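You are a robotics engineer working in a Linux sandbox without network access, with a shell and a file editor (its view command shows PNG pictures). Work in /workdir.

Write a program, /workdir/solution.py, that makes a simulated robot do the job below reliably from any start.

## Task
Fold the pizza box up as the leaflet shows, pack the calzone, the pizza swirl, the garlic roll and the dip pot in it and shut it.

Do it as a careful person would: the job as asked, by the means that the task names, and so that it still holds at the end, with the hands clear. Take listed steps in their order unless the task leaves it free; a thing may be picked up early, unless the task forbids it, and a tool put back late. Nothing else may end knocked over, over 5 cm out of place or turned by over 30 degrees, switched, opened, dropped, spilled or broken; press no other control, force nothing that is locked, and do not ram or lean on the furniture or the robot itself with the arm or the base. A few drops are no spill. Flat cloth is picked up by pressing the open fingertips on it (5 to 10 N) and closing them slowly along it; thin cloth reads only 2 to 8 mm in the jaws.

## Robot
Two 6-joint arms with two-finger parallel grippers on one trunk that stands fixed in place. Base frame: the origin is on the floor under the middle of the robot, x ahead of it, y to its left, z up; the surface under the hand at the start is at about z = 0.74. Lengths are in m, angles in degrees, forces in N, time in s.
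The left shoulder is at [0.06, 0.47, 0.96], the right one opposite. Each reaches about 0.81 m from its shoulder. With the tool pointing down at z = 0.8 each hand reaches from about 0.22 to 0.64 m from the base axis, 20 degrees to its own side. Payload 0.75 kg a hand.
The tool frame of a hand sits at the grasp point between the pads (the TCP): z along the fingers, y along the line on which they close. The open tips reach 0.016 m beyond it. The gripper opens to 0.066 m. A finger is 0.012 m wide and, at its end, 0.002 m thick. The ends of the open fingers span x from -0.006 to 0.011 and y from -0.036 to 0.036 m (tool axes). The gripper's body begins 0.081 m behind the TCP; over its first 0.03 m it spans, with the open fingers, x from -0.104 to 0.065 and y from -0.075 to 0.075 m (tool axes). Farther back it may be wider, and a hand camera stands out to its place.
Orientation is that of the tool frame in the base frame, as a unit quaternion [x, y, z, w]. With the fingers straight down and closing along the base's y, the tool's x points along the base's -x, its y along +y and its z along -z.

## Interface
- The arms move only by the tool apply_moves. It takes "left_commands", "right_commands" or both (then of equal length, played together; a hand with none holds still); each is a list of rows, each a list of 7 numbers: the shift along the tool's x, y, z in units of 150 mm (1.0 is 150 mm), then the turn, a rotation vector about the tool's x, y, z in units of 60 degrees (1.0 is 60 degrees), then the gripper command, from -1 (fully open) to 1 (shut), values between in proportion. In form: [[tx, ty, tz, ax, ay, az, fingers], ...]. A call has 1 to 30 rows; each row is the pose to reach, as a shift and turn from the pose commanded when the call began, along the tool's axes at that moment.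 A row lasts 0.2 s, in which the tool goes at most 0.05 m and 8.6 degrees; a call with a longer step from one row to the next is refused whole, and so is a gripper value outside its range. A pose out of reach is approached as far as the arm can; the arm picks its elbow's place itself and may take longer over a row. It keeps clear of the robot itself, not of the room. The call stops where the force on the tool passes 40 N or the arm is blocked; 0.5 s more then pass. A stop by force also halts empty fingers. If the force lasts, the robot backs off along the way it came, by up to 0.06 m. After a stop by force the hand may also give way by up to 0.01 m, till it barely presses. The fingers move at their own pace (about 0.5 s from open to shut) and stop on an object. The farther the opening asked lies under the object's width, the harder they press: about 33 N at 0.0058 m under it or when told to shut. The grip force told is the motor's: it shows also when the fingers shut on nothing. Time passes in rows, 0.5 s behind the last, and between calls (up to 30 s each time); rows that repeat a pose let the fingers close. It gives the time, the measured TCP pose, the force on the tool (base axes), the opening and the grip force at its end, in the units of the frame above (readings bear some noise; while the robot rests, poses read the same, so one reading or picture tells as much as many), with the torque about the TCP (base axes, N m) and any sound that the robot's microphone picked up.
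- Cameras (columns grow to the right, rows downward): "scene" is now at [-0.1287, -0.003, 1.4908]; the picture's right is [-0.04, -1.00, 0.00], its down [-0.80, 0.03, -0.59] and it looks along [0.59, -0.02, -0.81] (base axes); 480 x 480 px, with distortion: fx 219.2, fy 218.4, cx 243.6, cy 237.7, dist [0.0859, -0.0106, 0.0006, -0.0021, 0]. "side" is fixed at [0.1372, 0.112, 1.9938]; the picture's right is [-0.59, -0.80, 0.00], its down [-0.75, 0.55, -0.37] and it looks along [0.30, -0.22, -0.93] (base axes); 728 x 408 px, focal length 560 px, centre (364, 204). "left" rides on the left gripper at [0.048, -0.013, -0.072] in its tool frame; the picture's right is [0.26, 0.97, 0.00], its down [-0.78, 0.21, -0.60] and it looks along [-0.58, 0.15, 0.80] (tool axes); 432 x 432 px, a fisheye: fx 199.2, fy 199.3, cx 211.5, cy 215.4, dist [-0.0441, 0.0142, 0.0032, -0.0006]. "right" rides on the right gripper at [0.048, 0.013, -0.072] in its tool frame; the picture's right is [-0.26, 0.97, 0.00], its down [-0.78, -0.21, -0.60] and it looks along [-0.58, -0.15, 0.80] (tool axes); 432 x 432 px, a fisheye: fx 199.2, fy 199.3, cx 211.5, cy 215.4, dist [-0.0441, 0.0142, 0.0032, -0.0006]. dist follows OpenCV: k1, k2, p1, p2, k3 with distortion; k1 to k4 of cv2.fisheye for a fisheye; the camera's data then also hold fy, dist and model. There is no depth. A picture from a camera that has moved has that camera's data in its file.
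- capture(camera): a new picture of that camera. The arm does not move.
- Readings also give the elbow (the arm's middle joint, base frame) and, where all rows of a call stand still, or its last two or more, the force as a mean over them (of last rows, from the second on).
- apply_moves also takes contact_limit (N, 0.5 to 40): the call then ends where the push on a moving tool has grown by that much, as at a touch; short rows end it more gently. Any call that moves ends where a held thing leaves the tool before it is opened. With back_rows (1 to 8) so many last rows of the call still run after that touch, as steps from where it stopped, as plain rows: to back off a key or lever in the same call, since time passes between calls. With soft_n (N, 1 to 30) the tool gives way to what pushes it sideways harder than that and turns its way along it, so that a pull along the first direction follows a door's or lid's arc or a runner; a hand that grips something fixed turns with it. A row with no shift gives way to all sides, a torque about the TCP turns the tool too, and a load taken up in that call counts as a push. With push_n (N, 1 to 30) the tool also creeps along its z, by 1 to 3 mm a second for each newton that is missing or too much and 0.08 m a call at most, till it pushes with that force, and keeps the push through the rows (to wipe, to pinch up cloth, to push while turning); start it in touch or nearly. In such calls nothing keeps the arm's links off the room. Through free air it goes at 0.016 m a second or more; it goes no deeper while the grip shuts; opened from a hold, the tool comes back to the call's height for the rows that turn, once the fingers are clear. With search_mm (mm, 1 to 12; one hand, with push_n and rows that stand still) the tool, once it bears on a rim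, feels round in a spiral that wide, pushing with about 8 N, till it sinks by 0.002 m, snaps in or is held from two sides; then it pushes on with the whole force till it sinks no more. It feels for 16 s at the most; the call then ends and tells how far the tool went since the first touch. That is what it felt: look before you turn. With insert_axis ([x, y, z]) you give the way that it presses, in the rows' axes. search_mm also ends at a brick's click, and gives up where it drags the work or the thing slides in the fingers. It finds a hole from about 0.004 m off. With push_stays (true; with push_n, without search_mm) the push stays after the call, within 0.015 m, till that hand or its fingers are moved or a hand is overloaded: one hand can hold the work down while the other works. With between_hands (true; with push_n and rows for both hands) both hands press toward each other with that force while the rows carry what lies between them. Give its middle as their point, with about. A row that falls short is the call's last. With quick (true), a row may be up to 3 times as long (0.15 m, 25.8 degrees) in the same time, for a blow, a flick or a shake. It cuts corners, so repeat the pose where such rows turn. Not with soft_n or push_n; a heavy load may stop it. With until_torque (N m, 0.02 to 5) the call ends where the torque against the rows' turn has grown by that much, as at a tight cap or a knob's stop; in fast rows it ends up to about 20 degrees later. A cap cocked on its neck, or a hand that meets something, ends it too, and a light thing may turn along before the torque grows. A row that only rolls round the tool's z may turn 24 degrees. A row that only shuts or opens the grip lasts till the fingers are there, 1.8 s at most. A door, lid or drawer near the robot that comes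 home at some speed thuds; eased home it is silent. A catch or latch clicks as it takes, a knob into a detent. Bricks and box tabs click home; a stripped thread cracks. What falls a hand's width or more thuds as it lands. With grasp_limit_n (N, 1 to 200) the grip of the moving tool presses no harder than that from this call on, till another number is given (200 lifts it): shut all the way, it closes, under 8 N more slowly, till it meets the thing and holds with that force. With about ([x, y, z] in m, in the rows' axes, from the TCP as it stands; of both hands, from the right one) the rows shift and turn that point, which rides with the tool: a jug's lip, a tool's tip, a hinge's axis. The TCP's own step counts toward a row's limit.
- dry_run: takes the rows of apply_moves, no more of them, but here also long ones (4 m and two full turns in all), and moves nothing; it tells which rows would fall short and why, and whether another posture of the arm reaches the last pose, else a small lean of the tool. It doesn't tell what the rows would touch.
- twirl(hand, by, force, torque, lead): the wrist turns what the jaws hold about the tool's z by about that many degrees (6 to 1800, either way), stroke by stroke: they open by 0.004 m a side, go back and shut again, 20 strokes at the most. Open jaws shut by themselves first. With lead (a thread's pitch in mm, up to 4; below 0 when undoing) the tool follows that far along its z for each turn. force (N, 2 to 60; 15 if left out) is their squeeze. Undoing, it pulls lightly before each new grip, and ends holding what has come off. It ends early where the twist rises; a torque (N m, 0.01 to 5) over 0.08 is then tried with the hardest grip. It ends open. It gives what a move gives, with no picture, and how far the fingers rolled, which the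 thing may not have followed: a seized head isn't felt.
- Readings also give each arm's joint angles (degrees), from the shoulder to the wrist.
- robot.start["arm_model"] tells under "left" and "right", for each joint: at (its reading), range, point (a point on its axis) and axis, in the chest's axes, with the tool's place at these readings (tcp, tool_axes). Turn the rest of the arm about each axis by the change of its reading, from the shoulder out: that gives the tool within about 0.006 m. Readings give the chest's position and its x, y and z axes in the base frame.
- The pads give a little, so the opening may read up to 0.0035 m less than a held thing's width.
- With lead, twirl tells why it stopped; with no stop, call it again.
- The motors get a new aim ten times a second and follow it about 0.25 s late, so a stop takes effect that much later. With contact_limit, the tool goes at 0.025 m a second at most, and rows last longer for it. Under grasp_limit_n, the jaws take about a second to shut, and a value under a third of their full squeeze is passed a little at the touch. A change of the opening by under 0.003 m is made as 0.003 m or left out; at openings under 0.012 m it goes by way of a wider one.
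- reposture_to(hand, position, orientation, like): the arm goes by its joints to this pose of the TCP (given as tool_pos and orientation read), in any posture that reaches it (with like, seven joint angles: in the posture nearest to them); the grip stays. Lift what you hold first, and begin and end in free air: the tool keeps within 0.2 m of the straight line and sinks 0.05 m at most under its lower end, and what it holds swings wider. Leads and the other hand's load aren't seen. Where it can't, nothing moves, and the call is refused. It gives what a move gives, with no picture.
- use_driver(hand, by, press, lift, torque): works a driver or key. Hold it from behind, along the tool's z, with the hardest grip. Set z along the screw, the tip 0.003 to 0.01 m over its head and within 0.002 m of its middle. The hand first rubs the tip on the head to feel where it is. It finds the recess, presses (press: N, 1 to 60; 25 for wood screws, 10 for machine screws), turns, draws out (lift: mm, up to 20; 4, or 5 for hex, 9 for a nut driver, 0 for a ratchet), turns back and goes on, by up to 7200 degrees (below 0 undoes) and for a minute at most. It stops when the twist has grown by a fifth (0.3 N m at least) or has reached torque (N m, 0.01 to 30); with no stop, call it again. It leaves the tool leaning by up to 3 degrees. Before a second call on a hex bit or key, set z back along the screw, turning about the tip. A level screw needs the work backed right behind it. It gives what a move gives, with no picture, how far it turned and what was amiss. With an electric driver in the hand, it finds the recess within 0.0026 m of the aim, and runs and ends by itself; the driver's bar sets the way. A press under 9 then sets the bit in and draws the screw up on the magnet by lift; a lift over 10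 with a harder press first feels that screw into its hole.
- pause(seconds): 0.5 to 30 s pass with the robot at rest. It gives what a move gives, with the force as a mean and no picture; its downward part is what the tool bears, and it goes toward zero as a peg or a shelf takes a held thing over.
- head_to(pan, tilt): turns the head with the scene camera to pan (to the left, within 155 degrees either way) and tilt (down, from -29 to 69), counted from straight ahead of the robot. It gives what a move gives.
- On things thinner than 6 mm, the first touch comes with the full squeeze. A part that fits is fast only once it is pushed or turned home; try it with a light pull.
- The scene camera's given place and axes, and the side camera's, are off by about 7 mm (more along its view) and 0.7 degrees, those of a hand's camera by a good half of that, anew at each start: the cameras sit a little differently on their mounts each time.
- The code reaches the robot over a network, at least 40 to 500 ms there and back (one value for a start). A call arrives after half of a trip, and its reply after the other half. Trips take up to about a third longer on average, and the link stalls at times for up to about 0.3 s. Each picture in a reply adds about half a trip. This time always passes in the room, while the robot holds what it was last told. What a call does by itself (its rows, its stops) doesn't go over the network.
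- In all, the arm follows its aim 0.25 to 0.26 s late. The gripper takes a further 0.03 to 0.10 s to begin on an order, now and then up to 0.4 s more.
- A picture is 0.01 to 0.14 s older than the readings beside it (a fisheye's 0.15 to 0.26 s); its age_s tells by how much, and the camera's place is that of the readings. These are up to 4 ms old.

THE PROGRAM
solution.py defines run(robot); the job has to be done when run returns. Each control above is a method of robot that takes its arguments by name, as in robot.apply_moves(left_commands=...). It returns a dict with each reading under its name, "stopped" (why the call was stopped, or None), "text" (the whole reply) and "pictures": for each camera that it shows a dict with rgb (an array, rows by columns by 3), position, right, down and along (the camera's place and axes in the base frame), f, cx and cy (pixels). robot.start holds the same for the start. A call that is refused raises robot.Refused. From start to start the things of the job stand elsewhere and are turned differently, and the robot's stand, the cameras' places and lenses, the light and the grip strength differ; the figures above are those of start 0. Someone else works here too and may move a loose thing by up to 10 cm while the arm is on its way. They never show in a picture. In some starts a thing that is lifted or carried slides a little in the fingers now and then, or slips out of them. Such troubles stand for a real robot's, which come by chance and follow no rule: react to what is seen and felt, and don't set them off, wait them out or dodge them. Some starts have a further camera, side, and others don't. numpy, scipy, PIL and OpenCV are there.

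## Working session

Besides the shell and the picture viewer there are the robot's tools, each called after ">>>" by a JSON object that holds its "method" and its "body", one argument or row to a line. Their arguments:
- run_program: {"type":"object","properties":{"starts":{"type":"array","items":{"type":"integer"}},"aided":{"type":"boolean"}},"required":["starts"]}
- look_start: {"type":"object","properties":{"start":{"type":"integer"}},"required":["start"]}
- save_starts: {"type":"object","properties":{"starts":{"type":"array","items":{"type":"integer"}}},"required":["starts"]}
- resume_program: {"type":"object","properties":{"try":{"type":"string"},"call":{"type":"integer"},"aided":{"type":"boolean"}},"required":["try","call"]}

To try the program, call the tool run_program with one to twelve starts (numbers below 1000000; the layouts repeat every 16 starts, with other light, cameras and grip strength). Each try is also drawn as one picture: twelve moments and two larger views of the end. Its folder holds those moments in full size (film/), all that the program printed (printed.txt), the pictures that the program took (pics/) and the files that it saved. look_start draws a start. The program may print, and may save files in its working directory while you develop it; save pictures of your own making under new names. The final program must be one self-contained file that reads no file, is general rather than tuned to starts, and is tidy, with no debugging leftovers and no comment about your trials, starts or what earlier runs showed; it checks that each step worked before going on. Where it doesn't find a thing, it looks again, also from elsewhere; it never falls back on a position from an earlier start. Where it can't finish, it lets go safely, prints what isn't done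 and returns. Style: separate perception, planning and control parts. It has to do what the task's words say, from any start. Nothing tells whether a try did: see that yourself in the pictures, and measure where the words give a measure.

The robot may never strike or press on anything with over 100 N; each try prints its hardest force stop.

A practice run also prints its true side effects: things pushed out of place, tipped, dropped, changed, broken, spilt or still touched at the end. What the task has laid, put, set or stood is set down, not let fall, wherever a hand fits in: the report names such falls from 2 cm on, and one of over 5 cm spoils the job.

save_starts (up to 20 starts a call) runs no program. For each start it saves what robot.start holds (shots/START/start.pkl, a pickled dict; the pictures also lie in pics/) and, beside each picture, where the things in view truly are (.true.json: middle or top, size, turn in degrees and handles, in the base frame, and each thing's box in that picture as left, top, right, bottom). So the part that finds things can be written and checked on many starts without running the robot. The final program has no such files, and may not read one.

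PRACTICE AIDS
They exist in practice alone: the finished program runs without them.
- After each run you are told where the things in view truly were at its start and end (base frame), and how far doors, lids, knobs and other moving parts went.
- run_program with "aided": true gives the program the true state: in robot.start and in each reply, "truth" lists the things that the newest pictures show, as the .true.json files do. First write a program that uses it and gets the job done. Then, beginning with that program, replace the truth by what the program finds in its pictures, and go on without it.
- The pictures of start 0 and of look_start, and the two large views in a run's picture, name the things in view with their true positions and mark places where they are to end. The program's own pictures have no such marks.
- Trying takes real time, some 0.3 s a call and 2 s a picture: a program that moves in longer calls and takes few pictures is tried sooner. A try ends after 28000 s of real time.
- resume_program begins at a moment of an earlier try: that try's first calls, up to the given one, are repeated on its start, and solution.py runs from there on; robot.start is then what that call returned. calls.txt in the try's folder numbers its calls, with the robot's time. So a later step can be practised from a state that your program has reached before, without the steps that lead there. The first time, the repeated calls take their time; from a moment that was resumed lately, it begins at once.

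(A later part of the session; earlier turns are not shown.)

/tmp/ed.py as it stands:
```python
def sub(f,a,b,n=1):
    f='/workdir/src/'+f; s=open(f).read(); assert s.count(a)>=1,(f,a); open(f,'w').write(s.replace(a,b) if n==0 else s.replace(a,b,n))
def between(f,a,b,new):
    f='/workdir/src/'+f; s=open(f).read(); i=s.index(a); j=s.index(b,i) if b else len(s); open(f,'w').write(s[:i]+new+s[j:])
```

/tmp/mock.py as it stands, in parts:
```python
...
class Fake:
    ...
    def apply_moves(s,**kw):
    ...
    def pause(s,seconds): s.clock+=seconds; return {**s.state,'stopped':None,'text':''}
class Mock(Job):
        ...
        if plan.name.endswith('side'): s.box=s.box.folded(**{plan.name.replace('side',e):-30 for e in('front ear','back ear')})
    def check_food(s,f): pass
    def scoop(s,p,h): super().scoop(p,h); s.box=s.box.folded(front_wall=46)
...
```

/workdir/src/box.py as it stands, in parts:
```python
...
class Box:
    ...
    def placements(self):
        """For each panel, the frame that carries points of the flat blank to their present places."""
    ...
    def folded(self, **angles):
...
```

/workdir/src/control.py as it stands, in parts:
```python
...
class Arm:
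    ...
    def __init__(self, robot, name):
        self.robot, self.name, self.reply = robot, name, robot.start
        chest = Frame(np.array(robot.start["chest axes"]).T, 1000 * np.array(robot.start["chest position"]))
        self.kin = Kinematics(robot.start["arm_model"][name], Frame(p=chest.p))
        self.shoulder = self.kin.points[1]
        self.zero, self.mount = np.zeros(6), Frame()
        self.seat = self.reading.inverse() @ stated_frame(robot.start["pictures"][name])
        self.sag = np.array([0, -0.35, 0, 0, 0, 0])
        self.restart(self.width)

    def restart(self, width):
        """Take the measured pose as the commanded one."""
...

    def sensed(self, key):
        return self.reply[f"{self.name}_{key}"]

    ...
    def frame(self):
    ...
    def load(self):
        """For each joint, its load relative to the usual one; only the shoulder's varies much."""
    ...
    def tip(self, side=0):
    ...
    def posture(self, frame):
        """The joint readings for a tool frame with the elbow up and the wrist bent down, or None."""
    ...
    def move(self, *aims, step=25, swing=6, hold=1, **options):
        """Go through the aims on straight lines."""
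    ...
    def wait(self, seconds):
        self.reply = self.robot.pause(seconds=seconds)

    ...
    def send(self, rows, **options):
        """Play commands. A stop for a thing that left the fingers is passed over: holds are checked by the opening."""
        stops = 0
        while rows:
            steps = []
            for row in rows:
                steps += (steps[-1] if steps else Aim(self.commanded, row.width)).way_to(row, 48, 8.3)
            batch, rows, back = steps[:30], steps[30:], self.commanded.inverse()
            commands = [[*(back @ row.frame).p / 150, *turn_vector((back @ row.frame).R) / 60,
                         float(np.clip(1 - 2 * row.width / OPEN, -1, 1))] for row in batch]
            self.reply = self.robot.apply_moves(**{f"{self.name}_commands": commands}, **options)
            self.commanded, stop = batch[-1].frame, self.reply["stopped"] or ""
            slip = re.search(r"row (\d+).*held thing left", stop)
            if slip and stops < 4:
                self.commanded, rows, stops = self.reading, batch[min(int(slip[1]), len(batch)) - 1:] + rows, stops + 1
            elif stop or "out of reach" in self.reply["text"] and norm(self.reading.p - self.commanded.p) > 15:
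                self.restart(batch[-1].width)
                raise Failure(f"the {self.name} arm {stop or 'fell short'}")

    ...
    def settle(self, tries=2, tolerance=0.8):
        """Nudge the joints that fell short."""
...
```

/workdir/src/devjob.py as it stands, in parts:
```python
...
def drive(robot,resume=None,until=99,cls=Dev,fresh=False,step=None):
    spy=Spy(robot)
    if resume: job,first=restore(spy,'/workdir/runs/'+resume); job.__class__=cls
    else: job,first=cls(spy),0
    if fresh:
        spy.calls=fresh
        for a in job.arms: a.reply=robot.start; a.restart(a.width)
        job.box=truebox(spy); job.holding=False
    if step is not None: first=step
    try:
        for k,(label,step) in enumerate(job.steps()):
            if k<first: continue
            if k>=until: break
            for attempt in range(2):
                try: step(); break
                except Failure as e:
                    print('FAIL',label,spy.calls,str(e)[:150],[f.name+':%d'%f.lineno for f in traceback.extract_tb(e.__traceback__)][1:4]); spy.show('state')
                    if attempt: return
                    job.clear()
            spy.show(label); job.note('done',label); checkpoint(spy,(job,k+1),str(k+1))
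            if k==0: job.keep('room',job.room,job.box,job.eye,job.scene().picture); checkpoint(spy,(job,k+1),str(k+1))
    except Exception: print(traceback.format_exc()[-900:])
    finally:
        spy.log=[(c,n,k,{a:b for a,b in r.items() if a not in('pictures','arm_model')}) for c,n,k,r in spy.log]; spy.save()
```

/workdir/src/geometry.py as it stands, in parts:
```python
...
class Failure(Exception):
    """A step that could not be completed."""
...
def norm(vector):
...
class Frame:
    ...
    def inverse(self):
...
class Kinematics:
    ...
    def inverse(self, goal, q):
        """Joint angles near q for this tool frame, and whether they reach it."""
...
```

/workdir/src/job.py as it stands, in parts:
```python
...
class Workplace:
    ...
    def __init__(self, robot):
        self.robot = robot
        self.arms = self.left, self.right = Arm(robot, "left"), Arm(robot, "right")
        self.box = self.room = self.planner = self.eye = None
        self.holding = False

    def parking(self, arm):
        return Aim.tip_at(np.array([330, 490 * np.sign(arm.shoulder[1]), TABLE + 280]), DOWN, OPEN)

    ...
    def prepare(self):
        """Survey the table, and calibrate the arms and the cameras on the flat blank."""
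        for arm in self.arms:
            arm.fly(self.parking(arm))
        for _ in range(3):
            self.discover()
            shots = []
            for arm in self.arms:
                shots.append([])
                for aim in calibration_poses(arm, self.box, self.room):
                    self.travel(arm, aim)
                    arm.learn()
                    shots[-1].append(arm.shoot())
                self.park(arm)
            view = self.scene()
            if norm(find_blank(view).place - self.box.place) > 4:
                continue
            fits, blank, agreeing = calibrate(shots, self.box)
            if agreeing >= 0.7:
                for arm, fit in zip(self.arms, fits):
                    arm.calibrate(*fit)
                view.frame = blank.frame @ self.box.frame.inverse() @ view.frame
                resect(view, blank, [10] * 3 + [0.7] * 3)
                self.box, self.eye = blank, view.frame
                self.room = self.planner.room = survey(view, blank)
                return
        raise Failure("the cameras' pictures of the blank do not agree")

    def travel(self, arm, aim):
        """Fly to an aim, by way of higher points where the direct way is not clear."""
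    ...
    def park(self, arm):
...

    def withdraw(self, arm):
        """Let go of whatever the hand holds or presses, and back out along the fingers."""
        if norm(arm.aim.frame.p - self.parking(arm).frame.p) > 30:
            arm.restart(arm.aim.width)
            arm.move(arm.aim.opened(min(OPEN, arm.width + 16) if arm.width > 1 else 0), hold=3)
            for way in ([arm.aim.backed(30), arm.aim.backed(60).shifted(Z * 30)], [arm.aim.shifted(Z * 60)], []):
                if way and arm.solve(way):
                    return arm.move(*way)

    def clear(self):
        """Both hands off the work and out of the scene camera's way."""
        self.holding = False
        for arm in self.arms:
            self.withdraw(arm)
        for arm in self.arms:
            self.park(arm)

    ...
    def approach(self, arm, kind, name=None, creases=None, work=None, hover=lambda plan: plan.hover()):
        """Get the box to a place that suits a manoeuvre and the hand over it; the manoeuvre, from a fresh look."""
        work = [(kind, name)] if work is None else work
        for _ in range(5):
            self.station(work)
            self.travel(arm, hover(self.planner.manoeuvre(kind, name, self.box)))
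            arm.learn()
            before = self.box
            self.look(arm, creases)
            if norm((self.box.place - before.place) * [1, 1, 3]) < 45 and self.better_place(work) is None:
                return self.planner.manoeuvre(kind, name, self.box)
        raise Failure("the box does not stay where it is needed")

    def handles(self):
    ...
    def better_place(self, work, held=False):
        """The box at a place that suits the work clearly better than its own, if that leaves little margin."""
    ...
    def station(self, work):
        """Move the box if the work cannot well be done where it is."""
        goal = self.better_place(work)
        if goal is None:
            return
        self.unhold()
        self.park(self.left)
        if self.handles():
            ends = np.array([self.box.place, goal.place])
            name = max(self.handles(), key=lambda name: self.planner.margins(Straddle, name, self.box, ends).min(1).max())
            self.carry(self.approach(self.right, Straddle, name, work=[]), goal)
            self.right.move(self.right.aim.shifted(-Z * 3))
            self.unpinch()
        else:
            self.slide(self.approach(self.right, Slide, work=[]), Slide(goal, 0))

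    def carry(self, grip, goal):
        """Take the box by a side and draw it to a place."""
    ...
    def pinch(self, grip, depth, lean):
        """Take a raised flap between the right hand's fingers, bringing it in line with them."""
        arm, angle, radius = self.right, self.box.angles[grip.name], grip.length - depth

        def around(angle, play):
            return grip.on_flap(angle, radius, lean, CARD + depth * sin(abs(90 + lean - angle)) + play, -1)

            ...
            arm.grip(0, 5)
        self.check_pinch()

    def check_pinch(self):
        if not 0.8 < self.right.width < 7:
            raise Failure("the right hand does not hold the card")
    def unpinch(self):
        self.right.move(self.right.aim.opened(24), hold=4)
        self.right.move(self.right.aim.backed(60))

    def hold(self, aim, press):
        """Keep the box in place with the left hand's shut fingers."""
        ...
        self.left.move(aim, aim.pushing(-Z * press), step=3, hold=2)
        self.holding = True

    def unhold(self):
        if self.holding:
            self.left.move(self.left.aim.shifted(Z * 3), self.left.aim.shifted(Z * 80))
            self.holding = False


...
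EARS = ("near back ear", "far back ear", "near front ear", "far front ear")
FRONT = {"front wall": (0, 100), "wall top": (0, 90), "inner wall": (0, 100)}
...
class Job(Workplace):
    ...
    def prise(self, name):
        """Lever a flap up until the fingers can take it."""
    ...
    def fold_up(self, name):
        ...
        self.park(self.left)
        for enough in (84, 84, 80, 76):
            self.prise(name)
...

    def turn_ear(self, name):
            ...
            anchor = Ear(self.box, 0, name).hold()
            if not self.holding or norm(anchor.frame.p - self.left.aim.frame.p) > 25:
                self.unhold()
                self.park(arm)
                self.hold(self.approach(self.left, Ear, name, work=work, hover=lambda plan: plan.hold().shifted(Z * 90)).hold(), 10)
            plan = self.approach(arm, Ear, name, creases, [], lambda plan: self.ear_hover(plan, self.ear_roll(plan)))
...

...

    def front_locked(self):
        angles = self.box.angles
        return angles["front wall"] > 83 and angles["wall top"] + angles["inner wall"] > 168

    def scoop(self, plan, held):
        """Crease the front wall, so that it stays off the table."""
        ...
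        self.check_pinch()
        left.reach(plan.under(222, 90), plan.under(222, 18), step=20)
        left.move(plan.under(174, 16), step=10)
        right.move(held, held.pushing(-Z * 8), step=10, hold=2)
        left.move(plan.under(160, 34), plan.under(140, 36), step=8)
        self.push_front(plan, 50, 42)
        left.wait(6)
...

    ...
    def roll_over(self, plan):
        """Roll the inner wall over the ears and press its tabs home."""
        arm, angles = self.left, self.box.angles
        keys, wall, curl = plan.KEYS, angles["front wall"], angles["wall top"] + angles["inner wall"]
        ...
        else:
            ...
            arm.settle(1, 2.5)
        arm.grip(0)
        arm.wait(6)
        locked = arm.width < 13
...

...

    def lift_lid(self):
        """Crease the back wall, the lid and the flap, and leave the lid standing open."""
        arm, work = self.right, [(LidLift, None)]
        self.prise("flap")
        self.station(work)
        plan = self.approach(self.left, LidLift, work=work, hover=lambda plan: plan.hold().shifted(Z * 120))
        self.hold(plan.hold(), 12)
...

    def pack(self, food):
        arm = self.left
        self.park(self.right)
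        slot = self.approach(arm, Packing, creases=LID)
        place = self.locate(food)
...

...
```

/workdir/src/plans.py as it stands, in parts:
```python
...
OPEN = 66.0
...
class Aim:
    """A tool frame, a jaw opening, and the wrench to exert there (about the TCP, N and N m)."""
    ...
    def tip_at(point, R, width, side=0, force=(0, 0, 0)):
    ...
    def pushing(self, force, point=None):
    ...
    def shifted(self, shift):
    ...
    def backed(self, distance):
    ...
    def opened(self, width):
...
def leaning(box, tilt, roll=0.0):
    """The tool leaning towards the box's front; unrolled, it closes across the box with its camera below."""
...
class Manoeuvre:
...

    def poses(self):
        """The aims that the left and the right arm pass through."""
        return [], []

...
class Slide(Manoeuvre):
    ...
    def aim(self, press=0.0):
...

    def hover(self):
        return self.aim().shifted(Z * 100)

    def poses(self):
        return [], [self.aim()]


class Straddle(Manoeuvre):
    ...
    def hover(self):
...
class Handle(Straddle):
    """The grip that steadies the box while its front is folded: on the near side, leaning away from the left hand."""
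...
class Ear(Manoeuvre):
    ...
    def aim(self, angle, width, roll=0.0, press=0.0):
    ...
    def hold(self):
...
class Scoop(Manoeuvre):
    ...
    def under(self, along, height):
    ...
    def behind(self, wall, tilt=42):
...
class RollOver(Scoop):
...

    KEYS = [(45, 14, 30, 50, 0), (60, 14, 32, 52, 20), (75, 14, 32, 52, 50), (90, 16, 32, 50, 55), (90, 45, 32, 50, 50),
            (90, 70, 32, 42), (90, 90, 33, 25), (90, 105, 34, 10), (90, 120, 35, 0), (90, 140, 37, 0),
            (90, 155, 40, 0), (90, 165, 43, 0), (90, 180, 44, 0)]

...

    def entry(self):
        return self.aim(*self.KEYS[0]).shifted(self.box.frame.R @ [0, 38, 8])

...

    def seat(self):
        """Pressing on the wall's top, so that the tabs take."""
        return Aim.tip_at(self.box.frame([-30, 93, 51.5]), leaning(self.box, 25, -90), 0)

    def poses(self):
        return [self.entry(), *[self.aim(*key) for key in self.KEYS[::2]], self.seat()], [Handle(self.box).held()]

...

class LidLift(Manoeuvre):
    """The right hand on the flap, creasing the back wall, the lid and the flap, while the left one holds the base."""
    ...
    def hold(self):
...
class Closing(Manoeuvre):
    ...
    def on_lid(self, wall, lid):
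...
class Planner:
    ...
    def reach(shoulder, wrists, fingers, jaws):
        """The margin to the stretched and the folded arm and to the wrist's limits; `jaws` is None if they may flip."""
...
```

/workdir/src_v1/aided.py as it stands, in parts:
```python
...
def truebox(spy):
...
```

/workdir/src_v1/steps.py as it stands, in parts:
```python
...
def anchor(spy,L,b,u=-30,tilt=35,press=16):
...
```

```bash
cd /workdir; python - <<'E'
import sys; sys.path.insert(0,'/tmp')
from ed import *
sub('plans.py','''(90, 120, 35, 0), (90, 140, 37, 0),
            (90, 155, 40, 0), (90, 165, 43, 0), (90, 180, 44, 0)]''','''(90, 120, 35, 0), (90, 140, 37, 0)]''')
sub('plans.py','''    def entry(self):
        return self.aim(*self.KEYS[0])''','''    def squeeze(self, width):
        """The jaws round both walls, as low as they go."""
        R = leaning(self.box, 0, -90)
        side = int(np.sign(R[:, 1] @ self.box.frame.R[:, 1]))
        return Aim.tip_at(self.box.frame([self.ACROSS, 98, CARD + 1]), R, width, side).pushing(-Z * 5)

    def entry(self):
        return self.aim(*self.KEYS[0])''')
sub('plans.py','''    def seat(self):
        """Pressing on the wall's top, so that the tabs take."""
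        return Aim.tip_at(self.box.frame([-30, 93, 51.5])''','''    def seat(self, across=-30):
        """Pressing on the wall's top, so that the tabs take."""
        return Aim.tip_at(self.box.frame([across, 93, 51.5])''')
sub('plans.py','''self.KEYS[::2]], self.seat()]''','''self.KEYS[::2]], self.squeeze(10), self.seat()]''')
sub('control.py','''        self.sag = np.array([0, -0.35, 0, 0, 0, 0])
''','''        self.sag = np.array([0, -0.35, 0, 0, 0, 0])
        self.engaged, self.clicks = False, 0
''')
sub('control.py','''    def sensed(self, key):''','''    def call(self, control, **arguments):
        self.reply = getattr(self.robot, control)(**arguments)
        self.clicks += str(self.reply.get("heard")).count("click")

    def sensed(self, key):''')
sub('control.py','''self.reply = self.robot.pause(seconds=seconds)''','''self.call("pause", seconds=seconds)''')
sub('control.py','''self.reply = self.robot.apply_moves(**{''','''self.call("apply_moves", **{''')
sub('job.py','''        self.holding = False

    def parking''','''
    def parking''')
sub('job.py','''        self.holding = False
        for arm in self.arms:
            self.withdraw(arm)
''','''        for arm in self.arms:
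            self.withdraw(arm)
''')
between('job.py','    def withdraw(self, arm):','    def clear(self):','''    def withdraw(self, arm):
        """Let go of whatever the hand holds or presses, and back out along the fingers."""
        arm.engaged = False
        if norm(arm.aim.frame.p - self.parking(arm).frame.p) < 30:
            return
        arm.restart(arm.aim.width)
        with suppress(Failure):
            arm.move(arm.aim.opened(min(OPEN, arm.width + 16) if arm.width > 1 else 0), hold=3)
        for way in ([arm.aim.backed(30), arm.aim.backed(60).shifted(Z * 30)], [arm.aim.shifted(Z * 70)]):
            with suppress(Failure):
                return arm.move(*way)

''')
sub('job.py','''            self.station(work)
            self.travel(arm, hover(''','''            self.station(work)
            for other in self.arms:
                if other is not arm and not other.engaged:
                    self.park(other)
            self.travel(arm, hover(''')
sub('job.py','''        self.unhold()
        self.park(self.left)
        if self.handles():''','''        self.unhold()
        if self.handles():''')
sub('job.py','''        self.check_pinch()

    def check_pinch''','''        self.check_pinch()
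        arm.engaged = True

    def check_pinch''')
sub('job.py','''        self.right.move(self.right.aim.backed(60))
''','''        self.right.move(self.right.aim.backed(60))
        self.right.engaged = False
''')
sub('job.py','self.holding = True','self.left.engaged = True')
sub('job.py','''        if self.holding:
            self.left.move(self.left.aim.shifted(Z * 3), self.left.aim.shifted(Z * 80))
            self.holding = False''','''        if self.left.engaged:
            self.left.move(self.left.aim.shifted(Z * 3), self.left.aim.shifted(Z * 80))
            self.left.engaged = False''')
sub('job.py','''        self.park(self.left)
        for enough in (84, 84''','''        for enough in (84, 84''')
sub('job.py','''            if not self.holding or norm(anchor.frame.p - self.left.aim.frame.p) > 25:
                self.unhold()
                self.park(arm)
''','''            if not self.left.engaged or norm(anchor.frame.p - self.left.aim.frame.p) > 25:
                self.unhold()
''')
sub('job.py','''    def front_locked(self):
        angles = self.box.angles
        return angles["front wall"] > 83 and angles["wall top"] + angles["inner wall"] > 168
''','''    def front_closed(self):
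        angles = self.box.angles
        return angles["front wall"] > 80 and angles["wall top"] + angles["inner wall"] > 160
''')
between('job.py','''        arm.grip(0)
        arm.wait(6)''','    def lift_lid(self):','''        arm.move(plan.squeeze(35), step=5)
        arm.settle(3, 2.5)
        arm.move(plan.squeeze(22), replace(plan.squeeze(9), width=0), step=3, hold=5)
        arm.wait(6)
        closed = arm.width < 13
        arm.move(arm.aim.opened(30 if closed else OPEN), hold=4)
        arm.move(arm.aim.shifted(Z * 100))
        if closed:
            self.box = self.box.folded(front_wall=90, wall_top=81, inner_wall=98, **{ear: 90 for ear in EARS[2:]})
        return closed

    def seat_tabs(self):
        """Press on the rolled wall, harder and harder, until both tabs have clicked."""
        arm = self.left
        for across in (-30, 30, -55):
            if self.tabs_home():
                return
            seat = self.approach(arm, RollOver, work=[]).seat(across)
            self.hold(seat, 14)
            for press in (20, 26, 32, 38):
                if not self.tabs_home() and norm(arm.force) < 29:
                    arm.move(seat.pushing(-Z * press), hold=3)
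            self.unhold()

    def tabs_home(self):
        return self.left.clicks + self.right.clicks >= 2

    def fold_front(self):
        """Raise the front wall, roll the inner wall over the ears and press its tabs home."""
        left, right = self.arms
        self.unhold()
        for _ in range(7):
            grip = self.approach(right, Handle, "near side", FRONT)
            kind = Scoop if self.box.angles["front wall"] < 33 else RollOver
            self.carry(grip, self.better_place([(kind, None)], held=True) or self.box)
            held = Handle(self.box).held()
            right.move(held, held.pushing(-Z * 8), hold=2)
            self.check_pinch()
            if kind is Scoop:
                self.scoop(self.approach(left, Scoop, work=[]), held)
            elif self.front_closed() or self.roll_over(self.approach(left, RollOver, work=[])):
                self.seat_tabs()
            self.unpinch()
            if self.tabs_home():
                return
        raise Failure("the front wall's tabs do not click home")

''')
sub('job.py','''        """Roll the inner wall over the ears and press its tabs home."""
        arm, angles''','''        """Roll the inner wall over the ears; tells whether it has closed up to the front wall."""
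        arm, angles''')
sub('job.py','''        self.park(self.right)
        slot =''','''        slot =''')
sub('job.py','''        self.holding = False
        right.move(*[plan.on_lid(90, angle) for angle in (52''','''        left.engaged = False
        right.move(*[plan.on_lid(90, angle) for angle in (52''')
sub('job.py','''        self.prise("flap")
        self.station(work)
''','''        self.prise("flap")
''')
sub('devjob.py','''job.box=truebox(spy); job.holding=False''','''job.box=truebox(spy)
    for a in job.arms:
        if not hasattr(a,'clicks'): a.clicks=0; a.engaged=getattr(job,'holding',False) and a.name=='left\'''')
E
sed -i 's/    def check_food(s,f): pass/    def check_food(s,f): pass\n    def hold(s,a,p): super().hold(a,p); s.left.clicks+=2*(p==14)/' /tmp/mock.py; grep -n "holding" src/*.py | cut -c1-100; python /tmp/mock.py 0 10
```

```text
src/devjob.py:35:        if not hasattr(a,'clicks'): a.clicks=0; a.engaged=getattr(job,'holding',Fal
0 calls 884 sim 1700 looks 60 moves Le Ea Ea Le Li Pa Cl  cpu 10
10 calls 918 sim 1745 looks 63 moves Le Le Ea Ea Ha Le Le Li Pa Cl  cpu 15
```

>>> {"method": "resume_program", "body": {
  "try": "052_start0",
  "call": 440,
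  "aided": true
}}

```text
start 0: the program ran to its end; ended at 2134 s after 589 calls; force stops 0; side effects: none; picture: runs/057_start0/film.png
truly, at the start (base frame, m): pizza box middle [0.423, -0.202, 0.741], turned -170.0 degrees; calzone middle [0.406, 0.088, 0.762], turned -84.0 degrees; pizza box inside top [0.424, -0.204, 0.743], turned -170.0 degrees; pizza swirl middle [0.486, 0.088, 0.76], turned -50.0 degrees; garlic roll middle [0.566, 0.088, 0.762], turned -90.0 degrees; dip pot middle [0.644, 0.089, 0.762], turned -80.0 degrees; pizza box right side middle [0.309, -0.221, 0.741], turned to 0.0 degrees (shut 90.0, open 0.0); pizza box right back ear middle [0.33, -0.34, 0.741], turned to 0.0 degrees (shut 90.0, open 0.0); pizza box right front ear middle [0.289, -0.101, 0.741], turned to -0.0 degrees (shut 90.0, open 0.0); pizza box back wall middle [0.444, -0.321, 0.741], turned to -0.0 degrees (shut 90.0, open 0.0); pizza box front wall middle [0.403, -0.083, 0.741], turned to -0.0 degrees (shut 90.0, open 0.0); pizza box wall top middle [0.399, -0.056, 0.741], turned to -0.0 degrees (shut 90.0, open 0.0); pizza box left side middle [0.538, -0.183, 0.741], turned to 0.0 degrees (shut 90.0, open 0.0); pizza box inner wall middle [0.394, -0.03, 0.741], turned to 0.0 degrees (shut 90.0, open 0.0); pizza box left back ear middle [0.557, -0.302, 0.741], turned to 0.0 degrees (shut 90.0, open 0.0); pizza box left front ear middle [0.517, -0.062, 0.741], turned to -0.0 degrees (shut 90.0, open 0.0)
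truly, at the end (base frame, m): pizza box middle [0.417, -0.231, 0.741], turned -175.0 degrees; calzone middle [0.406, 0.088, 0.762], turned -84.0 degrees; pizza box inside top [0.417, -0.233, 0.743], turned -175.0 degrees; pizza swirl middle [0.486, 0.088, 0.76], turned -50.0 degrees; garlic roll middle [0.566, 0.089, 0.762], turned -90.0 degrees; dip pot middle [0.644, 0.089, 0.762], turned -80.0 degrees; pizza box right back ear middle [0.361, -0.331, 0.766], turned to 88.2 degrees (shut 90.0, open 0.0); pizza box right side middle [0.326, -0.239, 0.766], turned to 89.6 degrees (shut 90.0, open 0.0); pizza box inner wall middle [0.406, -0.104, 0.776], turned to 64.5 degrees (shut 90.0, open 0.0); pizza box wall top middle [0.405, -0.088, 0.757], turned to 57.4 degrees (shut 90.0, open 0.0); pizza box back wall middle [0.427, -0.352, 0.744], turned to 5.5 degrees (shut 90.0, open 0.0); pizza box right front ear middle [0.347, -0.146, 0.766], turned to 94.4 degrees (shut 90.0, open 0.0); pizza box front wall middle [0.407, -0.112, 0.747], turned to 14.3 degrees (shut 90.0, open 0.0); pizza box left back ear middle [0.491, -0.321, 0.767], turned to 84.9 degrees (shut 90.0, open 0.0); pizza box left front ear middle [0.473, -0.135, 0.767], turned to 94.4 degrees (shut 90.0, open 0.0); pizza box right lid wing middle [0.332, -0.479, 0.752], turned to 0.5 degrees (shut 90.0, open 0.0)
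truly, parts that move: pizza box right side turns from 90 (shut) to 0 (open) degrees: 0 at the start, 0 to 92 on the way, 89.6 at the end; pizza box right back ear turns from 90 (shut) to 0 (open) degrees: 0 at the start, 0 to 88.4 on the way, 88.2 at the end; pizza box right front ear turns from 90 (shut) to 0 (open) degrees: -0 at the start, -0 to 103 on the way, 94.4 at the end; pizza box back wall turns from 90 (shut) to 0 (open) degrees: -0 at the start, -0.8 to 31.1 on the way, 5.5 at the end; pizza box front wall turns from 90 (shut) to 0 (open) degrees: -0 at the start, -0.1 to 91 on the way, 14.3 at the end; pizza box wall top turns from 90 (shut) to 0 (open) degrees: -0 at the start, -0.1 to 98.7 on the way, 57.4 at the end; pizza box left side turns from 90 (shut) to 0 (open) degrees: 0 at the start, 0 to 91.6 on the way, 87.1 at the end; pizza box inner wall turns from 90 (shut) to 0 (open) degrees: 0 at the start, 0 to 110 on the way, 64.5 at the end
FAIL lock the front wall 765 the front wall's tabs do not click home ['fold_front:430']
765 t1594 state  | nS=90 nBE=88 nFE=95 BW=6 FW=14 WT=57 fS=88 IW=64 fBE=85 fFE=95 LID=-2 box 404 -241 741 yaw -2 tilt 0
FAIL lock the front wall 1029 the front wall's tabs do not click home ['fold_front:430']
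1029 t2134 state  | nFE=94 fS=87 fFE=94 box 417 -231 741 yaw 5 tilt 0
wall 638
```

```bash
cd /workdir; python dev/log.py 057_start0 488 640 FW,WT,IW,nS,BW | cut -c1-110 | awk 'NR>18 && NR<42 || NR>58 && NR<120'
```

```text
507 l2 305,0,75 F-4,7,-0 w53/0 c1,-11,21 
508 l5 312,-15,66 F-5,12,5 w50/0 c-3,-13,16 IW=12 WT=27 FW=91 box=362,-120,745,y0,t2 
509 l2 311,-15,66 F-0,7,-4 w50/0 c-8,-19,31 WT=28 box=362,-120,745,y0,t3 
510 l4 314,-23,58 F-4,10,6 w50/0 c-4,-11,12 WT=55 nS=91 box=362,-120,744,y0,t2 
511 l2 312,-26,59 F8,-3,-1 w50/0 c-12,-12,19 IW=10 WT=54 
512 l7 315,-28,56 F-4,8,6 w45/2 c-4,-7,8 WT=79 FW=90 nS=90 box=362,-120,743,y0,t1 
513 l2 312,-29,55 F5,-3,5 w45/0 c-11,-7,8 WT=80 FW=91 nS=91 box=362,-120,744,y0,t2 
514 l6 315,-31,54 F-4,10,5 w42/1 c-4,-8,9 WT=94 nS=90 box=362,-120,743,y0,t1 
515 l2 314,-32,53 F-4,13,7 w42/0 c-9,-11,10 IW=11 nS=91 
516 l5 315,-34,52 F-5,13,7 w39/0 c-4,-7,7 IW=16 WT=98 box=361,-120,743,y1,t1 
517 l2 314,-36,50 F3,-2,9 w39/0 c-10,-6,4 IW=18 
518 l3 313,-34,43 F3,-4,8 w34/0 c-2,-1,3 IW=34 WT=99 nS=90 box=361,-119,743,y1,t1 
519 l2 311,-31,33 F-2,7,6 w34/1 c-3,-5,7 IW=50 WT=98 
520 l5 308,-34,17 F-3,6,7 w36/0 c2,-6,11 IW=54 FW=90 box=361,-119,742,y1,t1 
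521 l2 308,-35,17 F5,-11,-2 w36/1 c6,-8,25 IW=53 WT=97 
522 l2 308,-36,18 F8,-19,-4 w36/1 c8,-6,26 IW=52 box=361,-119,743,y1,t1 
523 l11 308,-23,18 F8,-21,0 w8/20 c10,-3,24 IW=110 WT=70 
524 pause6 box=361,-118,743,y1,t1 
525 l5 312,-17,19 F-1,2,-4 w30/0 c7,-11,29 IW=108 
526 l5 311,-17,118 F-0,2,-5 w30/0 c4,-8,33 nS=91 box=361,-118,744,y1,t2 
527 l9 309,18,157 F6,-9,-2 w66/0 c3,-1,22 
528 pause0.5 box=361,-118,745,y1,t2 
530 l6 328,-12,142 F-6,10,0 w0/26 c3,-8,17 IW=107 
549 l4 387,30,35 F2,-0,4 w0/25 c-3,-7,9 IW=67 FW=10 
550 l4 383,36,28 F0,1,5 w0/26 c-2,-6,8 IW=65 WT=60 FW=6 
551 l4 383,38,23 F6,-5,8 w0/26 c-3,-3,4 IW=64 WT=56 FW=22 
552 l7 388,6,148 F-1,2,-6 w0/26 c3,-8,33 FW=33 nS=90 box=359,-120,742,y1,t0 
553 l6 300,34,160 F7,-8,-3 w66/0 c1,-3,19 
554 pause0.5 
556 l6 301,-15,143 F-6,10,0 w0/24 c3,-8,17 
557 l4 302,-18,74 F1,-2,4 w0/24 c3,-4,11 box=358,-120,742,y1,t0 
558 l2 306,-15,71 F-3,5,3 w0/24 c6,-7,15 
559 l2 306,-16,71 F-3,7,-1 w0/24 c3,-11,23 
560 l6 305,-13,60 F2,-2,10 w0/24 c-3,2,-2 IW=70 WT=62 FW=24 box=358,-120,741,y1,t0 
561 l4 305,-11,59 F1,-3,13 w0/25 c-4,7,-9 FW=23 BW=5 
562 l4 299,4,34 F1,-2,4 w0/25 c0,-4,8 IW=86 WT=72 FW=3 
563 l4 298,9,28 F0,-0,5 w0/24 c0,-3,6 IW=92 WT=74 FW=0 
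564 l4 297,12,24 F2,-5,6 w0/25 c-1,0,3 IW=100 WT=75 
565 l7 303,-15,143 F0,1,-5 w0/25 c2,-9,31 IW=64 WT=58 FW=18 
566 r5 267,-182,42 F-0,0,0 w24/0 c-6,-5,-7 
567 r4 268,-202,101 F5,5,-6 w24/0 c-4,-7,-4 
568 l15 326,484,299 F8,-1,3 w66/0 c-3,3,0 
569 r2 253,-184,118 F1,-2,-6 w66/0 c-2,0,-1 
570 pause0.5 
572 r5 252,-121,118 F-3,-7,1 w66/0 c-4,-1,-8 
573 pause0.5 
575 r3 269,-120,80 F-5,-7,2 w23/0 c-3,-3,-8 
576 r2 266,-117,82 F2,4,-4 w23/0 c-4,-2,-2 
577 r2 266,-116,81 F4,8,-4 w23/0 c-7,-2,-2 
578 r4 266,-115,46 F1,1,3 w23/0 c-9,-7,-12 
579 r2 265,-119,46 F4,5,-4 w23/0 c-7,-3,-2 
580 r2 265,-117,46 F4,6,-4 w23/0 c-7,-3,-2 
581 r10 264,-116,47 F-5,-6,2 w2/33 c-4,-5,-9 WT=57 nS=89 box=358,-120,742,y1,t0 
582 r4 295,-154,49 F6,7,-4 w2/34 c-5,-5,-3 box=388,-160,743,y-1,t1 
583 r2 295,-157,49 F4,3,-5 w2/33 c-8,-3,-3 box=388,-163,744,y0,t1 
584 r2 294,-155,49 F4,6,-4 w2/33 c-8,-3,-3 box=387,-160,743,y0,t1 
585 r2 293,-155,47 F1,1,3 w2/33 c-9,-7,-12 nS=90 box=386,-159,742,y0,t0 
586 r5 293,-155,47 F-0,-1,-0 w24/0 c-9,-7,-12 box=386,-159,741,y0,t0 
587 r4 292,-156,107 F0,-0,-6 w24/0 c-4,1,0 
588 r5 279,-218,121 F4,6,-3 w66/0 c-3,-6,-5 
589 pause0.5 
591 r3 294,-229,80 F1,2,4 w23/0 c-5,-8,-11 
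592 r2 294,-232,78 F-6,-4,0 w23/0 c-1,-5,-8 
593 r2 295,-232,79 F-0,0,-6 w23/0 c0,-3,-3 
594 r4 296,-218,47 F-4,-4,4 w23/0 c-5,-3,-9 
595 r2 297,-218,47 F2,1,2 w23/0 c-10,-7,-11 
596 r2 294,-220,45 F4,1,-0 w23/0 c-8,-7,-9 
597 r10 295,-218,46 F-6,-3,2 w2/33 c-3,-7,-9 box=385,-158,742,y1,t0 
598 r5 296,-277,50 F6,4,-6 w2/33 c-5,-8,-5 nS=89 box=387,-218,744,y0,t1 
599 r2 295,-280,49 F6,4,-4 w2/33 c-4,-8,-5 box=387,-221,743,y0,t1 
600 r2 295,-281,48 F-6,-3,2 w2/33 c-2,-6,-8 box=386,-221,743,y0,t1 
601 r4 297,-280,45 F-2,-0,9 w2/33 c-7,-10,-11 nS=90 box=388,-220,742,y1,t0 
602 l14 329,-41,141 F-6,9,0 w66/0 c6,-7,20 box=389,-220,741,y1,t0 
603 pause0.5 
605 r7 295,-282,108 F-0,-0,-7 w2/33 c1,-4,-3 nS=71 box=381,-224,775,y0,t19 
606 l7 334,-8,52 F-5,6,5 w66/0 c8,-8,16 box=382,-223,775,y0,t19 
607 l2 334,-8,51 F-5,7,3 w66/0 c2,-10,15 
608 l2 329,-10,50 F-3,5,4 w66/0 c2,-10,16 
609 l6 340,-51,48 F-6,14,5 w66/0 c-4,-15,19 FW=22 nS=70 BW=6 box=386,-230,774,y-1,t19 
610 r10 298,-282,45 F-0,-0,9 w2/33 c-11,-10,-13 IW=62 WT=55 FW=25 nS=90 box=390,-223,741,y0,t0 
611 l7 333,-89,68 F-6,11,2 w66/0 c3,-10,20 
612 l5 338,-104,62 F-10,22,10 w66/0 c-2,-14,18 IW=48 WT=81 box=392,-227,741,y-1,t0 
613 l2 341,-106,61 F-10,25,13 w66/0 c-11,-20,17 IW=40 WT=89 FW=24 box=393,-229,741,y-2,t0 
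614 l3 341,-108,64 F-10,24,9 w66/0 c-5,-17,22 IW=42 WT=87 FW=28 
```

```bash
cd /workdir; python dev/log.py 057_start0 526 549 FW,WT,IW,nS,BW | cut -c1-110
```

```text
526 l5 311,-17,118 F-0,2,-5 w30/0 c4,-8,33 IW=108 WT=70 FW=90 nS=91 box=361,-118,744,y1,t2 
527 l9 309,18,157 F6,-9,-2 w66/0 c3,-1,22 
528 pause0.5 box=361,-118,745,y1,t2 
530 l6 328,-12,142 F-6,10,0 w0/26 c3,-8,17 IW=107 
531 l4 330,-14,72 F1,-3,3 w0/26 c1,-5,12 box=360,-118,745,y1,t3 
532 l2 332,-13,70 F-7,10,1 w0/25 c3,-9,17 nS=92 
533 l2 332,-15,73 F4,-3,-6 w0/26 c3,-12,30 
534 l6 332,-12,62 F1,-1,12 w0/26 c-4,5,-6 IW=106 nS=89 box=360,-118,741,y1,t0 
535 l4 331,-10,58 F2,-5,13 w0/26 c-4,8,-10 box=360,-117,741,y1,t0 
536 l4 331,-10,58 F4,-7,17 w0/27 c-6,14,-18 FW=89 box=360,-117,741,y2,t0 
537 l4 331,-10,58 F2,-7,20 w0/26 c-7,20,-26 
538 l4 331,-10,58 F1,-6,24 w0/26 c-9,27,-34 IW=105 box=360,-116,741,y2,t0 
539 l7 318,-13,121 F2,-8,-20 w0/26 c14,-9,53 nS=91 BW=16 box=360,-103,786,y1,t20 
540 l6 304,25,140 F11,-14,-13 w65/0 c4,-8,38 IW=63 WT=56 FW=49 nS=92 BW=31 box=358,-102,806,y3,t32 
541 pause0.5 IW=61 WT=54 FW=51 nS=86 BW=26 box=365,-99,783,y4,t26 
543 l5 387,5,152 F-8,10,-0 w0/26 c6,-4,18 BW=25 box=365,-99,783,y4,t25 
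544 l4 393,4,84 F1,-1,5 w0/26 c2,-4,11 FW=62 nS=88 BW=7 box=362,-114,751,y1,t6 
545 l2 391,7,72 F3,-1,5 w0/26 c0,-6,11 FW=58 nS=89 BW=6 box=361,-117,746,y1,t3 
546 l2 389,9,69 F-7,9,3 w0/26 c2,-10,16 FW=57 box=360,-118,745,y1,t2 
547 l6 388,16,53 F1,0,4 w0/26 c-1,-5,9 IW=64 WT=61 FW=35 box=358,-119,741,y1,t0 
548 l4 388,22,45 F2,-1,6 w0/26 c-3,-6,7 IW=66 WT=63 FW=24 
549 l4 387,30,35 F2,-0,4 w0/25 c-3,-7,9 IW=67 FW=10 
```

```bash
cd /workdir; cat > /tmp/h.py <<'E'
import sys,pickle; sys.path.insert(0,'/workdir/src')
from devjob import *
u=U(open('/workdir/runs/052_start0/ck_7.pkl','rb')); u.spy=None; calls,truth,(job,_)=u.load()
b=job.box.at([362,-120,0])
for arm in job.arms:
  for tilt in (0,8):
    for roll in (-90,0,180,-135,-45):
        a=Aim.tip_at(b.frame([-50,91,51.5]),leaning(b,tilt,roll),0); q=arm.posture(a.frame)
        print(arm.name,tilt,roll,None if q is None else q.round(),norm(a.backed(WRIST).frame.p-arm.shoulder).__round__(), 'cam side',a.frame.R[:,0].round(1))
E
python /tmp/h.py
```

```text
left 0 -90 [63. 52. 55. -1. 73. 60.] 562 cam side [-1.  0.  0.]
left 0 0 [ 63.  53.  55.  -1.  74. -30.] 563 cam side [0. 1. 0.]
left 0 180 [ 63.  51.  57.  -1.  72. 150.] 559 cam side [ 0. -1.  0.]
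left 0 -135 [ 63.  52.  56.  -1.  73. 105.] 560 cam side [-0.7 -0.7  0. ]
left 0 -45 [63. 53. 55. -1. 74. 15.] 563 cam side [-0.7  0.7  0. ]
left 8 -90 [61. 46. 67.  4. 60. 57.] 536 cam side [-1.  0. -0.]
left 8 0 [ 62.  47.  67.   4.  61. -33.] 537 cam side [ 0.   1.  -0.1]
left 8 180 [ 61.  46.  69.   4.  60. 147.] 532 cam side [ 0.  -1.   0.1]
left 8 -135 [ 61.  46.  68.   4.  60. 101.] 534 cam side [-0.7 -0.7  0.1]
left 8 -45 [62. 47. 67.  4. 61. 12.] 537 cam side [-0.7  0.7 -0.1]
right 0 -90 [60. 41. 76.  1. 62. 59.] 511 cam side [-1.  0.  0.]
right 0 0 [ 60.  41.  77.   1.  61. 149.] 508 cam side [0. 1. 0.]
right 0 180 [ 60.  41.  76.   0.  62. -30.] 512 cam side [ 0. -1.  0.]
right 0 -135 [60. 41. 76.  1. 62. 15.] 512 cam side [-0.7 -0.7  0. ]
right 0 -45 [ 60.  41.  77.   1.  62. 104.] 509 cam side [-0.7  0.7  0. ]
right 8 -90 [62. 46. 66. -3. 74. 62.] 537 cam side [-1.  0. -0.]
right 8 0 [ 62.  46.  68.  -3.  73. 152.] 534 cam side [ 0.   1.  -0.1]
right 8 180 [ 62.  47.  66.  -3.  74. -27.] 538 cam side [ 0.  -1.   0.1]
right 8 -135 [62. 47. 66. -3. 74. 17.] 538 cam side [-0.7 -0.7  0.1]
right 8 -45 [ 62.  46.  67.  -3.  73. 107.] 535 cam side [-0.7  0.7 -0.1]
```

```bash
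cd /workdir; python - <<'E'
import sys; sys.path.insert(0,'/tmp')
from ed import *
between('plans.py','    def seat(self, across=-30):','    def poses(self):\n        return [self.entry()','')
sub('plans.py','''self.squeeze(10), self.seat()]''','''self.squeeze(10)]''')
sub('plans.py','''class LidLift(Manoeuvre):''','''class Seat(Manoeuvre):
    """The right fingertips across the rolled wall's top, pressing the tabs into their slots."""

    def aim(self, across=-20):
        return Aim.tip_at(self.box.frame([across, 90, 52.5]), leaning(self.box, 0, 180), 0)

    def hover(self):
        return self.aim().shifted(Z * 90).opened(OPEN)

    def poses(self):
        return [], [self.aim()]


class LidLift(Manoeuvre):''')
sub('plans.py','''    def hover(self):
        return self.under(190, 110)

    def poses(self):
        left = [self.hover(), self.under(222, 18), self.under(174, 16), self.behind(45), self.behind(90)]
''','''    def extent(self):
        """How far the front reaches out."""
        at, back = self.box.placements(), self.box.frame.inverse()
        return max(back(at[name]([0, end, 0]))[1] for name, end in (("wall top", 148), ("inner wall", 201)))

    def way(self):
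        """In front of the edge, under it, and on up towards the front wall."""
        edge = self.extent()
        return [self.under(edge + 21, 18), self.under(edge - 27, 16), self.under(edge - 41, min(34, edge - 128))]

    def hover(self):
        return self.under(190, 110)

    def poses(self):
        left = [self.hover(), *self.way(), self.behind(45), self.behind(90)]
''')
sub('job.py','''        left.reach(plan.under(222, 90), plan.under(222, 18), step=20)
        left.move(plan.under(174, 16), step=10)
        right.move(held, held.pushing(-Z * 8), step=10, hold=2)
        left.move(plan.under(160, 34), plan.under(140, 36), step=8)
''','''        before, under, onward = plan.way()
        left.reach(before.shifted(Z * 70), before, step=20)
        left.move(under, step=10)
        right.move(held, held.pushing(-Z * 8), step=10, hold=2)
        left.move(onward, step=8)
''')
between('job.py','        closed = arm.width < 13','    def lift_lid(self):','''        if arm.width < 13:
            self.box = self.box.folded(front_wall=90, wall_top=76, inner_wall=103, **{ear: 90 for ear in EARS[2:]})
        arm.move(arm.aim.opened(30 if self.front_closed() else OPEN), hold=4)
        arm.move(arm.aim.shifted(Z * 100))

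    def seat_tabs(self, seat):
        """Press on the rolled wall, harder and harder, until both tabs have clicked."""
        arm = self.right
        arm.reach(seat.shifted(Z * 25), seat.shifted(Z * 7))
        for press in (10, 16, 22, 27, 32, 37):
            if not self.tabs_home() and norm(arm.force) < 30 and arm.tip()[2] > TABLE + 42:
                arm.move(seat.pushing(-Z * press), step=4, hold=3)
        arm.move(seat, seat.shifted(Z * 80), step=15)

    def tabs_home(self):
        return self.left.clicks + self.right.clicks >= 2

    def fold_front(self):
        """Raise the front wall, roll the inner wall over the ears and press its tabs home."""
        left, right = self.arms
        self.unhold()
        for attempt in range(9):
            if self.tabs_home():
                self.box = self.box.folded(front_wall=90, wall_top=82, inner_wall=97)
                return
            if self.front_closed():
                plan = self.approach(right, Seat, creases=FRONT)
                if self.front_closed():
                    self.seat_tabs(plan.aim((25, -45, -10)[attempt % 3]))
                continue
            grip = self.approach(right, Handle, "near side", FRONT)
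            if self.front_closed():
                continue
            kind = Scoop if self.box.angles["front wall"] < 33 else RollOver
            self.carry(grip, self.better_place([(kind, None)], held=True) or self.box)
            held = Handle(self.box).held()
            right.move(held, held.pushing(-Z * 8), hold=2)
            self.check_pinch()
            plan = self.approach(left, kind, work=[])
            if kind is Scoop:
                self.scoop(plan, held)
            else:
                self.roll_over(plan)
            self.unpinch()
        raise Failure("the front wall's tabs do not click home")

''')
sub('job.py','''        """Roll the inner wall over the ears; tells whether it has closed up to the front wall."""''','''        """Roll the inner wall over the ears and squeeze it up to the front wall."""''')
E
sed -i 's/    def hold(s,a,p).*/    def seat_tabs(s,a): super().seat_tabs(a); s.left.clicks+=2/' /tmp/mock.py; python /tmp/mock.py 0 10
```

```text
0 calls 883 sim 1700 looks 60 moves Le Ea Ea Le Li Pa Cl  cpu 10
10 calls 917 sim 1745 looks 63 moves Le Le Ea Ea Ha Le Le Li Pa Cl  cpu 13
```

>>> {"method": "resume_program", "body": {
  "try": "052_start0",
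  "call": 440,
  "aided": true
}}

```text
start 0: the program ran to its end; ended at 1526 s after 307 calls; force stops 0; side effects: none; picture: runs/058_start0/film.png
truly, at the start (base frame, m): pizza box middle [0.423, -0.202, 0.741], turned -170.0 degrees; calzone middle [0.406, 0.088, 0.762], turned -84.0 degrees; pizza box inside top [0.424, -0.204, 0.743], turned -170.0 degrees; pizza swirl middle [0.486, 0.088, 0.76], turned -50.0 degrees; garlic roll middle [0.566, 0.088, 0.762], turned -90.0 degrees; dip pot middle [0.644, 0.089, 0.762], turned -80.0 degrees; pizza box right side middle [0.309, -0.221, 0.741], turned to 0.0 degrees (shut 90.0, open 0.0); pizza box right back ear middle [0.33, -0.34, 0.741], turned to 0.0 degrees (shut 90.0, open 0.0); pizza box right front ear middle [0.289, -0.101, 0.741], turned to -0.0 degrees (shut 90.0, open 0.0); pizza box back wall middle [0.444, -0.321, 0.741], turned to -0.0 degrees (shut 90.0, open 0.0); pizza box front wall middle [0.403, -0.083, 0.741], turned to -0.0 degrees (shut 90.0, open 0.0); pizza box wall top middle [0.399, -0.056, 0.741], turned to -0.0 degrees (shut 90.0, open 0.0); pizza box left side middle [0.538, -0.183, 0.741], turned to 0.0 degrees (shut 90.0, open 0.0); pizza box inner wall middle [0.394, -0.03, 0.741], turned to 0.0 degrees (shut 90.0, open 0.0); pizza box left back ear middle [0.557, -0.302, 0.741], turned to 0.0 degrees (shut 90.0, open 0.0); pizza box left front ear middle [0.517, -0.062, 0.741], turned to -0.0 degrees (shut 90.0, open 0.0)
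truly, at the end (base frame, m): pizza box middle [0.358, -0.113, 0.742], turned -178.0 degrees; calzone middle [0.406, 0.088, 0.762], turned -84.0 degrees; pizza box inside top [0.359, -0.115, 0.743], turned -178.0 degrees; pizza swirl middle [0.486, 0.088, 0.76], turned -50.0 degrees; garlic roll middle [0.566, 0.088, 0.762], turned -90.0 degrees; dip pot middle [0.644, 0.089, 0.762], turned -80.0 degrees; pizza box inner wall middle [0.355, -0.013, 0.79], turned to 64.2 degrees (shut 90.0, open 0.0); pizza box wall top middle [0.354, 0.011, 0.783], turned to 54.6 degrees (shut 90.0, open 0.0); pizza box right front ear middle [0.293, -0.022, 0.765], turned to 89.5 degrees (shut 90.0, open 0.0); pizza box front wall middle [0.354, -0.002, 0.761], turned to 52.5 degrees (shut 90.0, open 0.0); pizza box left front ear middle [0.418, -0.017, 0.766], turned to 88.2 degrees (shut 90.0, open 0.0); pizza box right side middle [0.267, -0.117, 0.766], turned to 91.0 degrees (shut 90.0, open 0.0); pizza box left side middle [0.45, -0.11, 0.766], turned to 88.9 degrees (shut 90.0, open 0.0); pizza box right back ear middle [0.298, -0.212, 0.765], turned to 83.9 degrees (shut 90.0, open 0.0); pizza box left back ear middle [0.427, -0.207, 0.766], turned to 84.8 degrees (shut 90.0, open 0.0); pizza box back wall middle [0.363, -0.234, 0.742], turned to -0.1 degrees (shut 90.0, open 0.0)
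truly, parts that move: pizza box right side turns from 90 (shut) to 0 (open) degrees: 0 at the start, 0 to 92 on the way, 91 at the end; pizza box right back ear turns from 90 (shut) to 0 (open) degrees: 0 at the start, 0 to 83.9 on the way, 83.9 at the end; pizza box right front ear turns from 90 (shut) to 0 (open) degrees: -0 at the start, -0 to 101.5 on the way, 89.5 at the end; pizza box back wall turns from 90 (shut) to 0 (open) degrees: -0 at the start, -1.3 to 1 on the way, -0.1 at the end; pizza box front wall turns from 90 (shut) to 0 (open) degrees: -0 at the start, -0 to 91 on the way, 52.5 at the end; pizza box wall top turns from 90 (shut) to 0 (open) degrees: -0 at the start, -0.1 to 98.9 on the way, 54.6 at the end; pizza box left side turns from 90 (shut) to 0 (open) degrees: 0 at the start, 0 to 92 on the way, 88.9 at the end; pizza box inner wall turns from 90 (shut) to 0 (open) degrees: 0 at the start, 0 to 110.2 on the way, 64.2 at the end
FAIL lock the front wall 616 the front wall's tabs do not click home ['fold_front:434']
616 t1282 state  | nS=90 nBE=84 nFE=89 FW=52 WT=56 fS=89 IW=64 fBE=85 fFE=89 box 360 -116 742 yaw 1 tilt 0
FAIL lock the front wall 747 the front wall's tabs do not click home ['fold_front:434']
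747 t1525 state  | nS=91 nFE=90 WT=55 fFE=88 box 358 -113 742 yaw 2 tilt 0
wall 283
```

```bash
cd /workdir; python dev/log.py 058_start0 516 585 FW,WT,IW,nS,BW | cut -c1-110 | awk 'NR<22 || NR>40'
```

```text
516 l3 311,-33,41 F3,-7,7 w33/1 c1,-1,5 IW=36 WT=99 FW=91 nS=92 box=361,-118,744,y1,t1 
517 l2 311,-32,37 F7,-16,2 w33/1 c1,-4,16 IW=43 nS=91 box=361,-118,743,y1,t1 
518 l5 310,-34,18 F1,-1,5 w36/0 c2,-4,10 IW=51 WT=98 FW=90 box=361,-117,743,y1,t1 
519 l2 309,-34,18 F9,-20,-4 w36/1 c2,-8,24 
520 l11 309,-21,18 F8,-20,0 w8/19 c7,-4,23 IW=110 WT=71 nS=90 box=360,-116,743,y1,t1 
521 pause6 IW=109 box=360,-115,743,y1,t1 
522 l5 310,-18,18 F4,-10,-5 w30/0 c7,-10,29 WT=70 
523 l5 309,-17,118 F-1,1,-6 w30/0 c5,-8,32 
524 r5 268,-177,45 F-1,1,2 w24/0 c-5,-7,-8 IW=108 box=360,-115,741,y1,t0 
525 r4 269,-203,102 F5,6,-5 w24/0 c-4,-6,-5 
526 l18 327,488,300 F6,-0,3 w66/0 c-4,2,0 
527 r10 341,-29,154 F-6,-11,-0 w66/0 c-4,-1,-10 
528 pause0.5 
530 r5 352,-23,74 F0,2,3 w0/25 c-5,-8,-15 
531 r2 347,-21,73 F8,14,-3 w0/25 c-4,-4,0 
532 r2 346,-22,76 F4,6,-5 w0/25 c-6,0,3 
533 r5 346,-21,70 F-4,-7,15 w0/25 c-12,-10,-28 box=360,-115,742,y1,t0 
534 r4 346,-20,70 F1,1,20 w0/25 c-14,-13,-34 box=360,-115,743,y1,t1 
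535 r4 346,-20,70 F2,3,24 w0/25 c-16,-16,-40 box=360,-115,742,y1,t0 
536 r4 346,-20,70 F1,1,27 w0/25 c-18,-18,-45 IW=107 
537 r4 346,-20,70 F-1,-3,30 w0/25 c-19,-21,-50 WT=71 
559 r4 310,-21,70 F2,3,18 w0/26 c-13,-12,-30 BW=-1 
560 r4 310,-21,70 F1,1,21 w0/26 c-15,-15,-35 BW=0 
561 r4 310,-21,70 F2,2,25 w0/25 c-16,-18,-40 IW=105 
562 r4 310,-21,70 F-3,-6,27 w0/26 c-18,-20,-45 
563 r4 310,-21,70 F-2,-5,30 w0/26 c-19,-23,-49 
564 r8 310,-23,149 F0,1,-5 w0/26 c-4,1,5 IW=106 WT=70 
565 r1 336,-24,158 F-8,-12,-2 w66/0 c-3,-1,-9 
566 pause0.5 
568 r5 346,-18,78 F0,1,3 w0/26 c-5,-8,-15 
569 r2 346,-21,75 F-3,-4,1 w0/26 c-4,-8,-13 
570 r2 346,-21,75 F6,10,-4 w0/26 c-2,-3,2 
571 r5 346,-20,70 F1,3,14 w0/26 c-8,-11,-25 IW=105 WT=71 
572 r4 346,-20,70 F-1,1,18 w0/26 c-10,-14,-32 
573 r4 346,-21,70 F-3,-3,21 w0/26 c-12,-17,-38 
574 r4 346,-20,70 F-1,-1,25 w0/26 c-13,-19,-43 FW=89 
575 r4 346,-20,70 F3,5,29 w0/26 c-15,-22,-48 IW=104 
576 r4 346,-20,70 F-3,-4,31 w0/26 c-17,-24,-53 
577 r8 347,-21,150 F0,1,-6 w0/26 c-2,-1,5 IW=105 WT=70 FW=90 box=360,-116,742,y1,t0 
578 r1 334,-19,160 F8,13,-1 w66/0 c-6,-4,0 
579 pause0.5 
581 r6 383,-20,77 F0,1,3 w0/26 c-6,-7,-15 
582 r2 383,-23,75 F1,2,2 w0/26 c-9,-4,-13 
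583 r2 380,-21,75 F-3,-4,-3 w0/26 c-5,1,0 
584 r5 380,-20,70 F-0,-1,14 w0/26 c-12,-8,-27 WT=71 FW=89 box=360,-115,742,y1,t0 
585 r4 380,-20,70 F-0,-2,18 w0/26 c-14,-11,-34 IW=104 box=360,-115,743,y1,t1 
```

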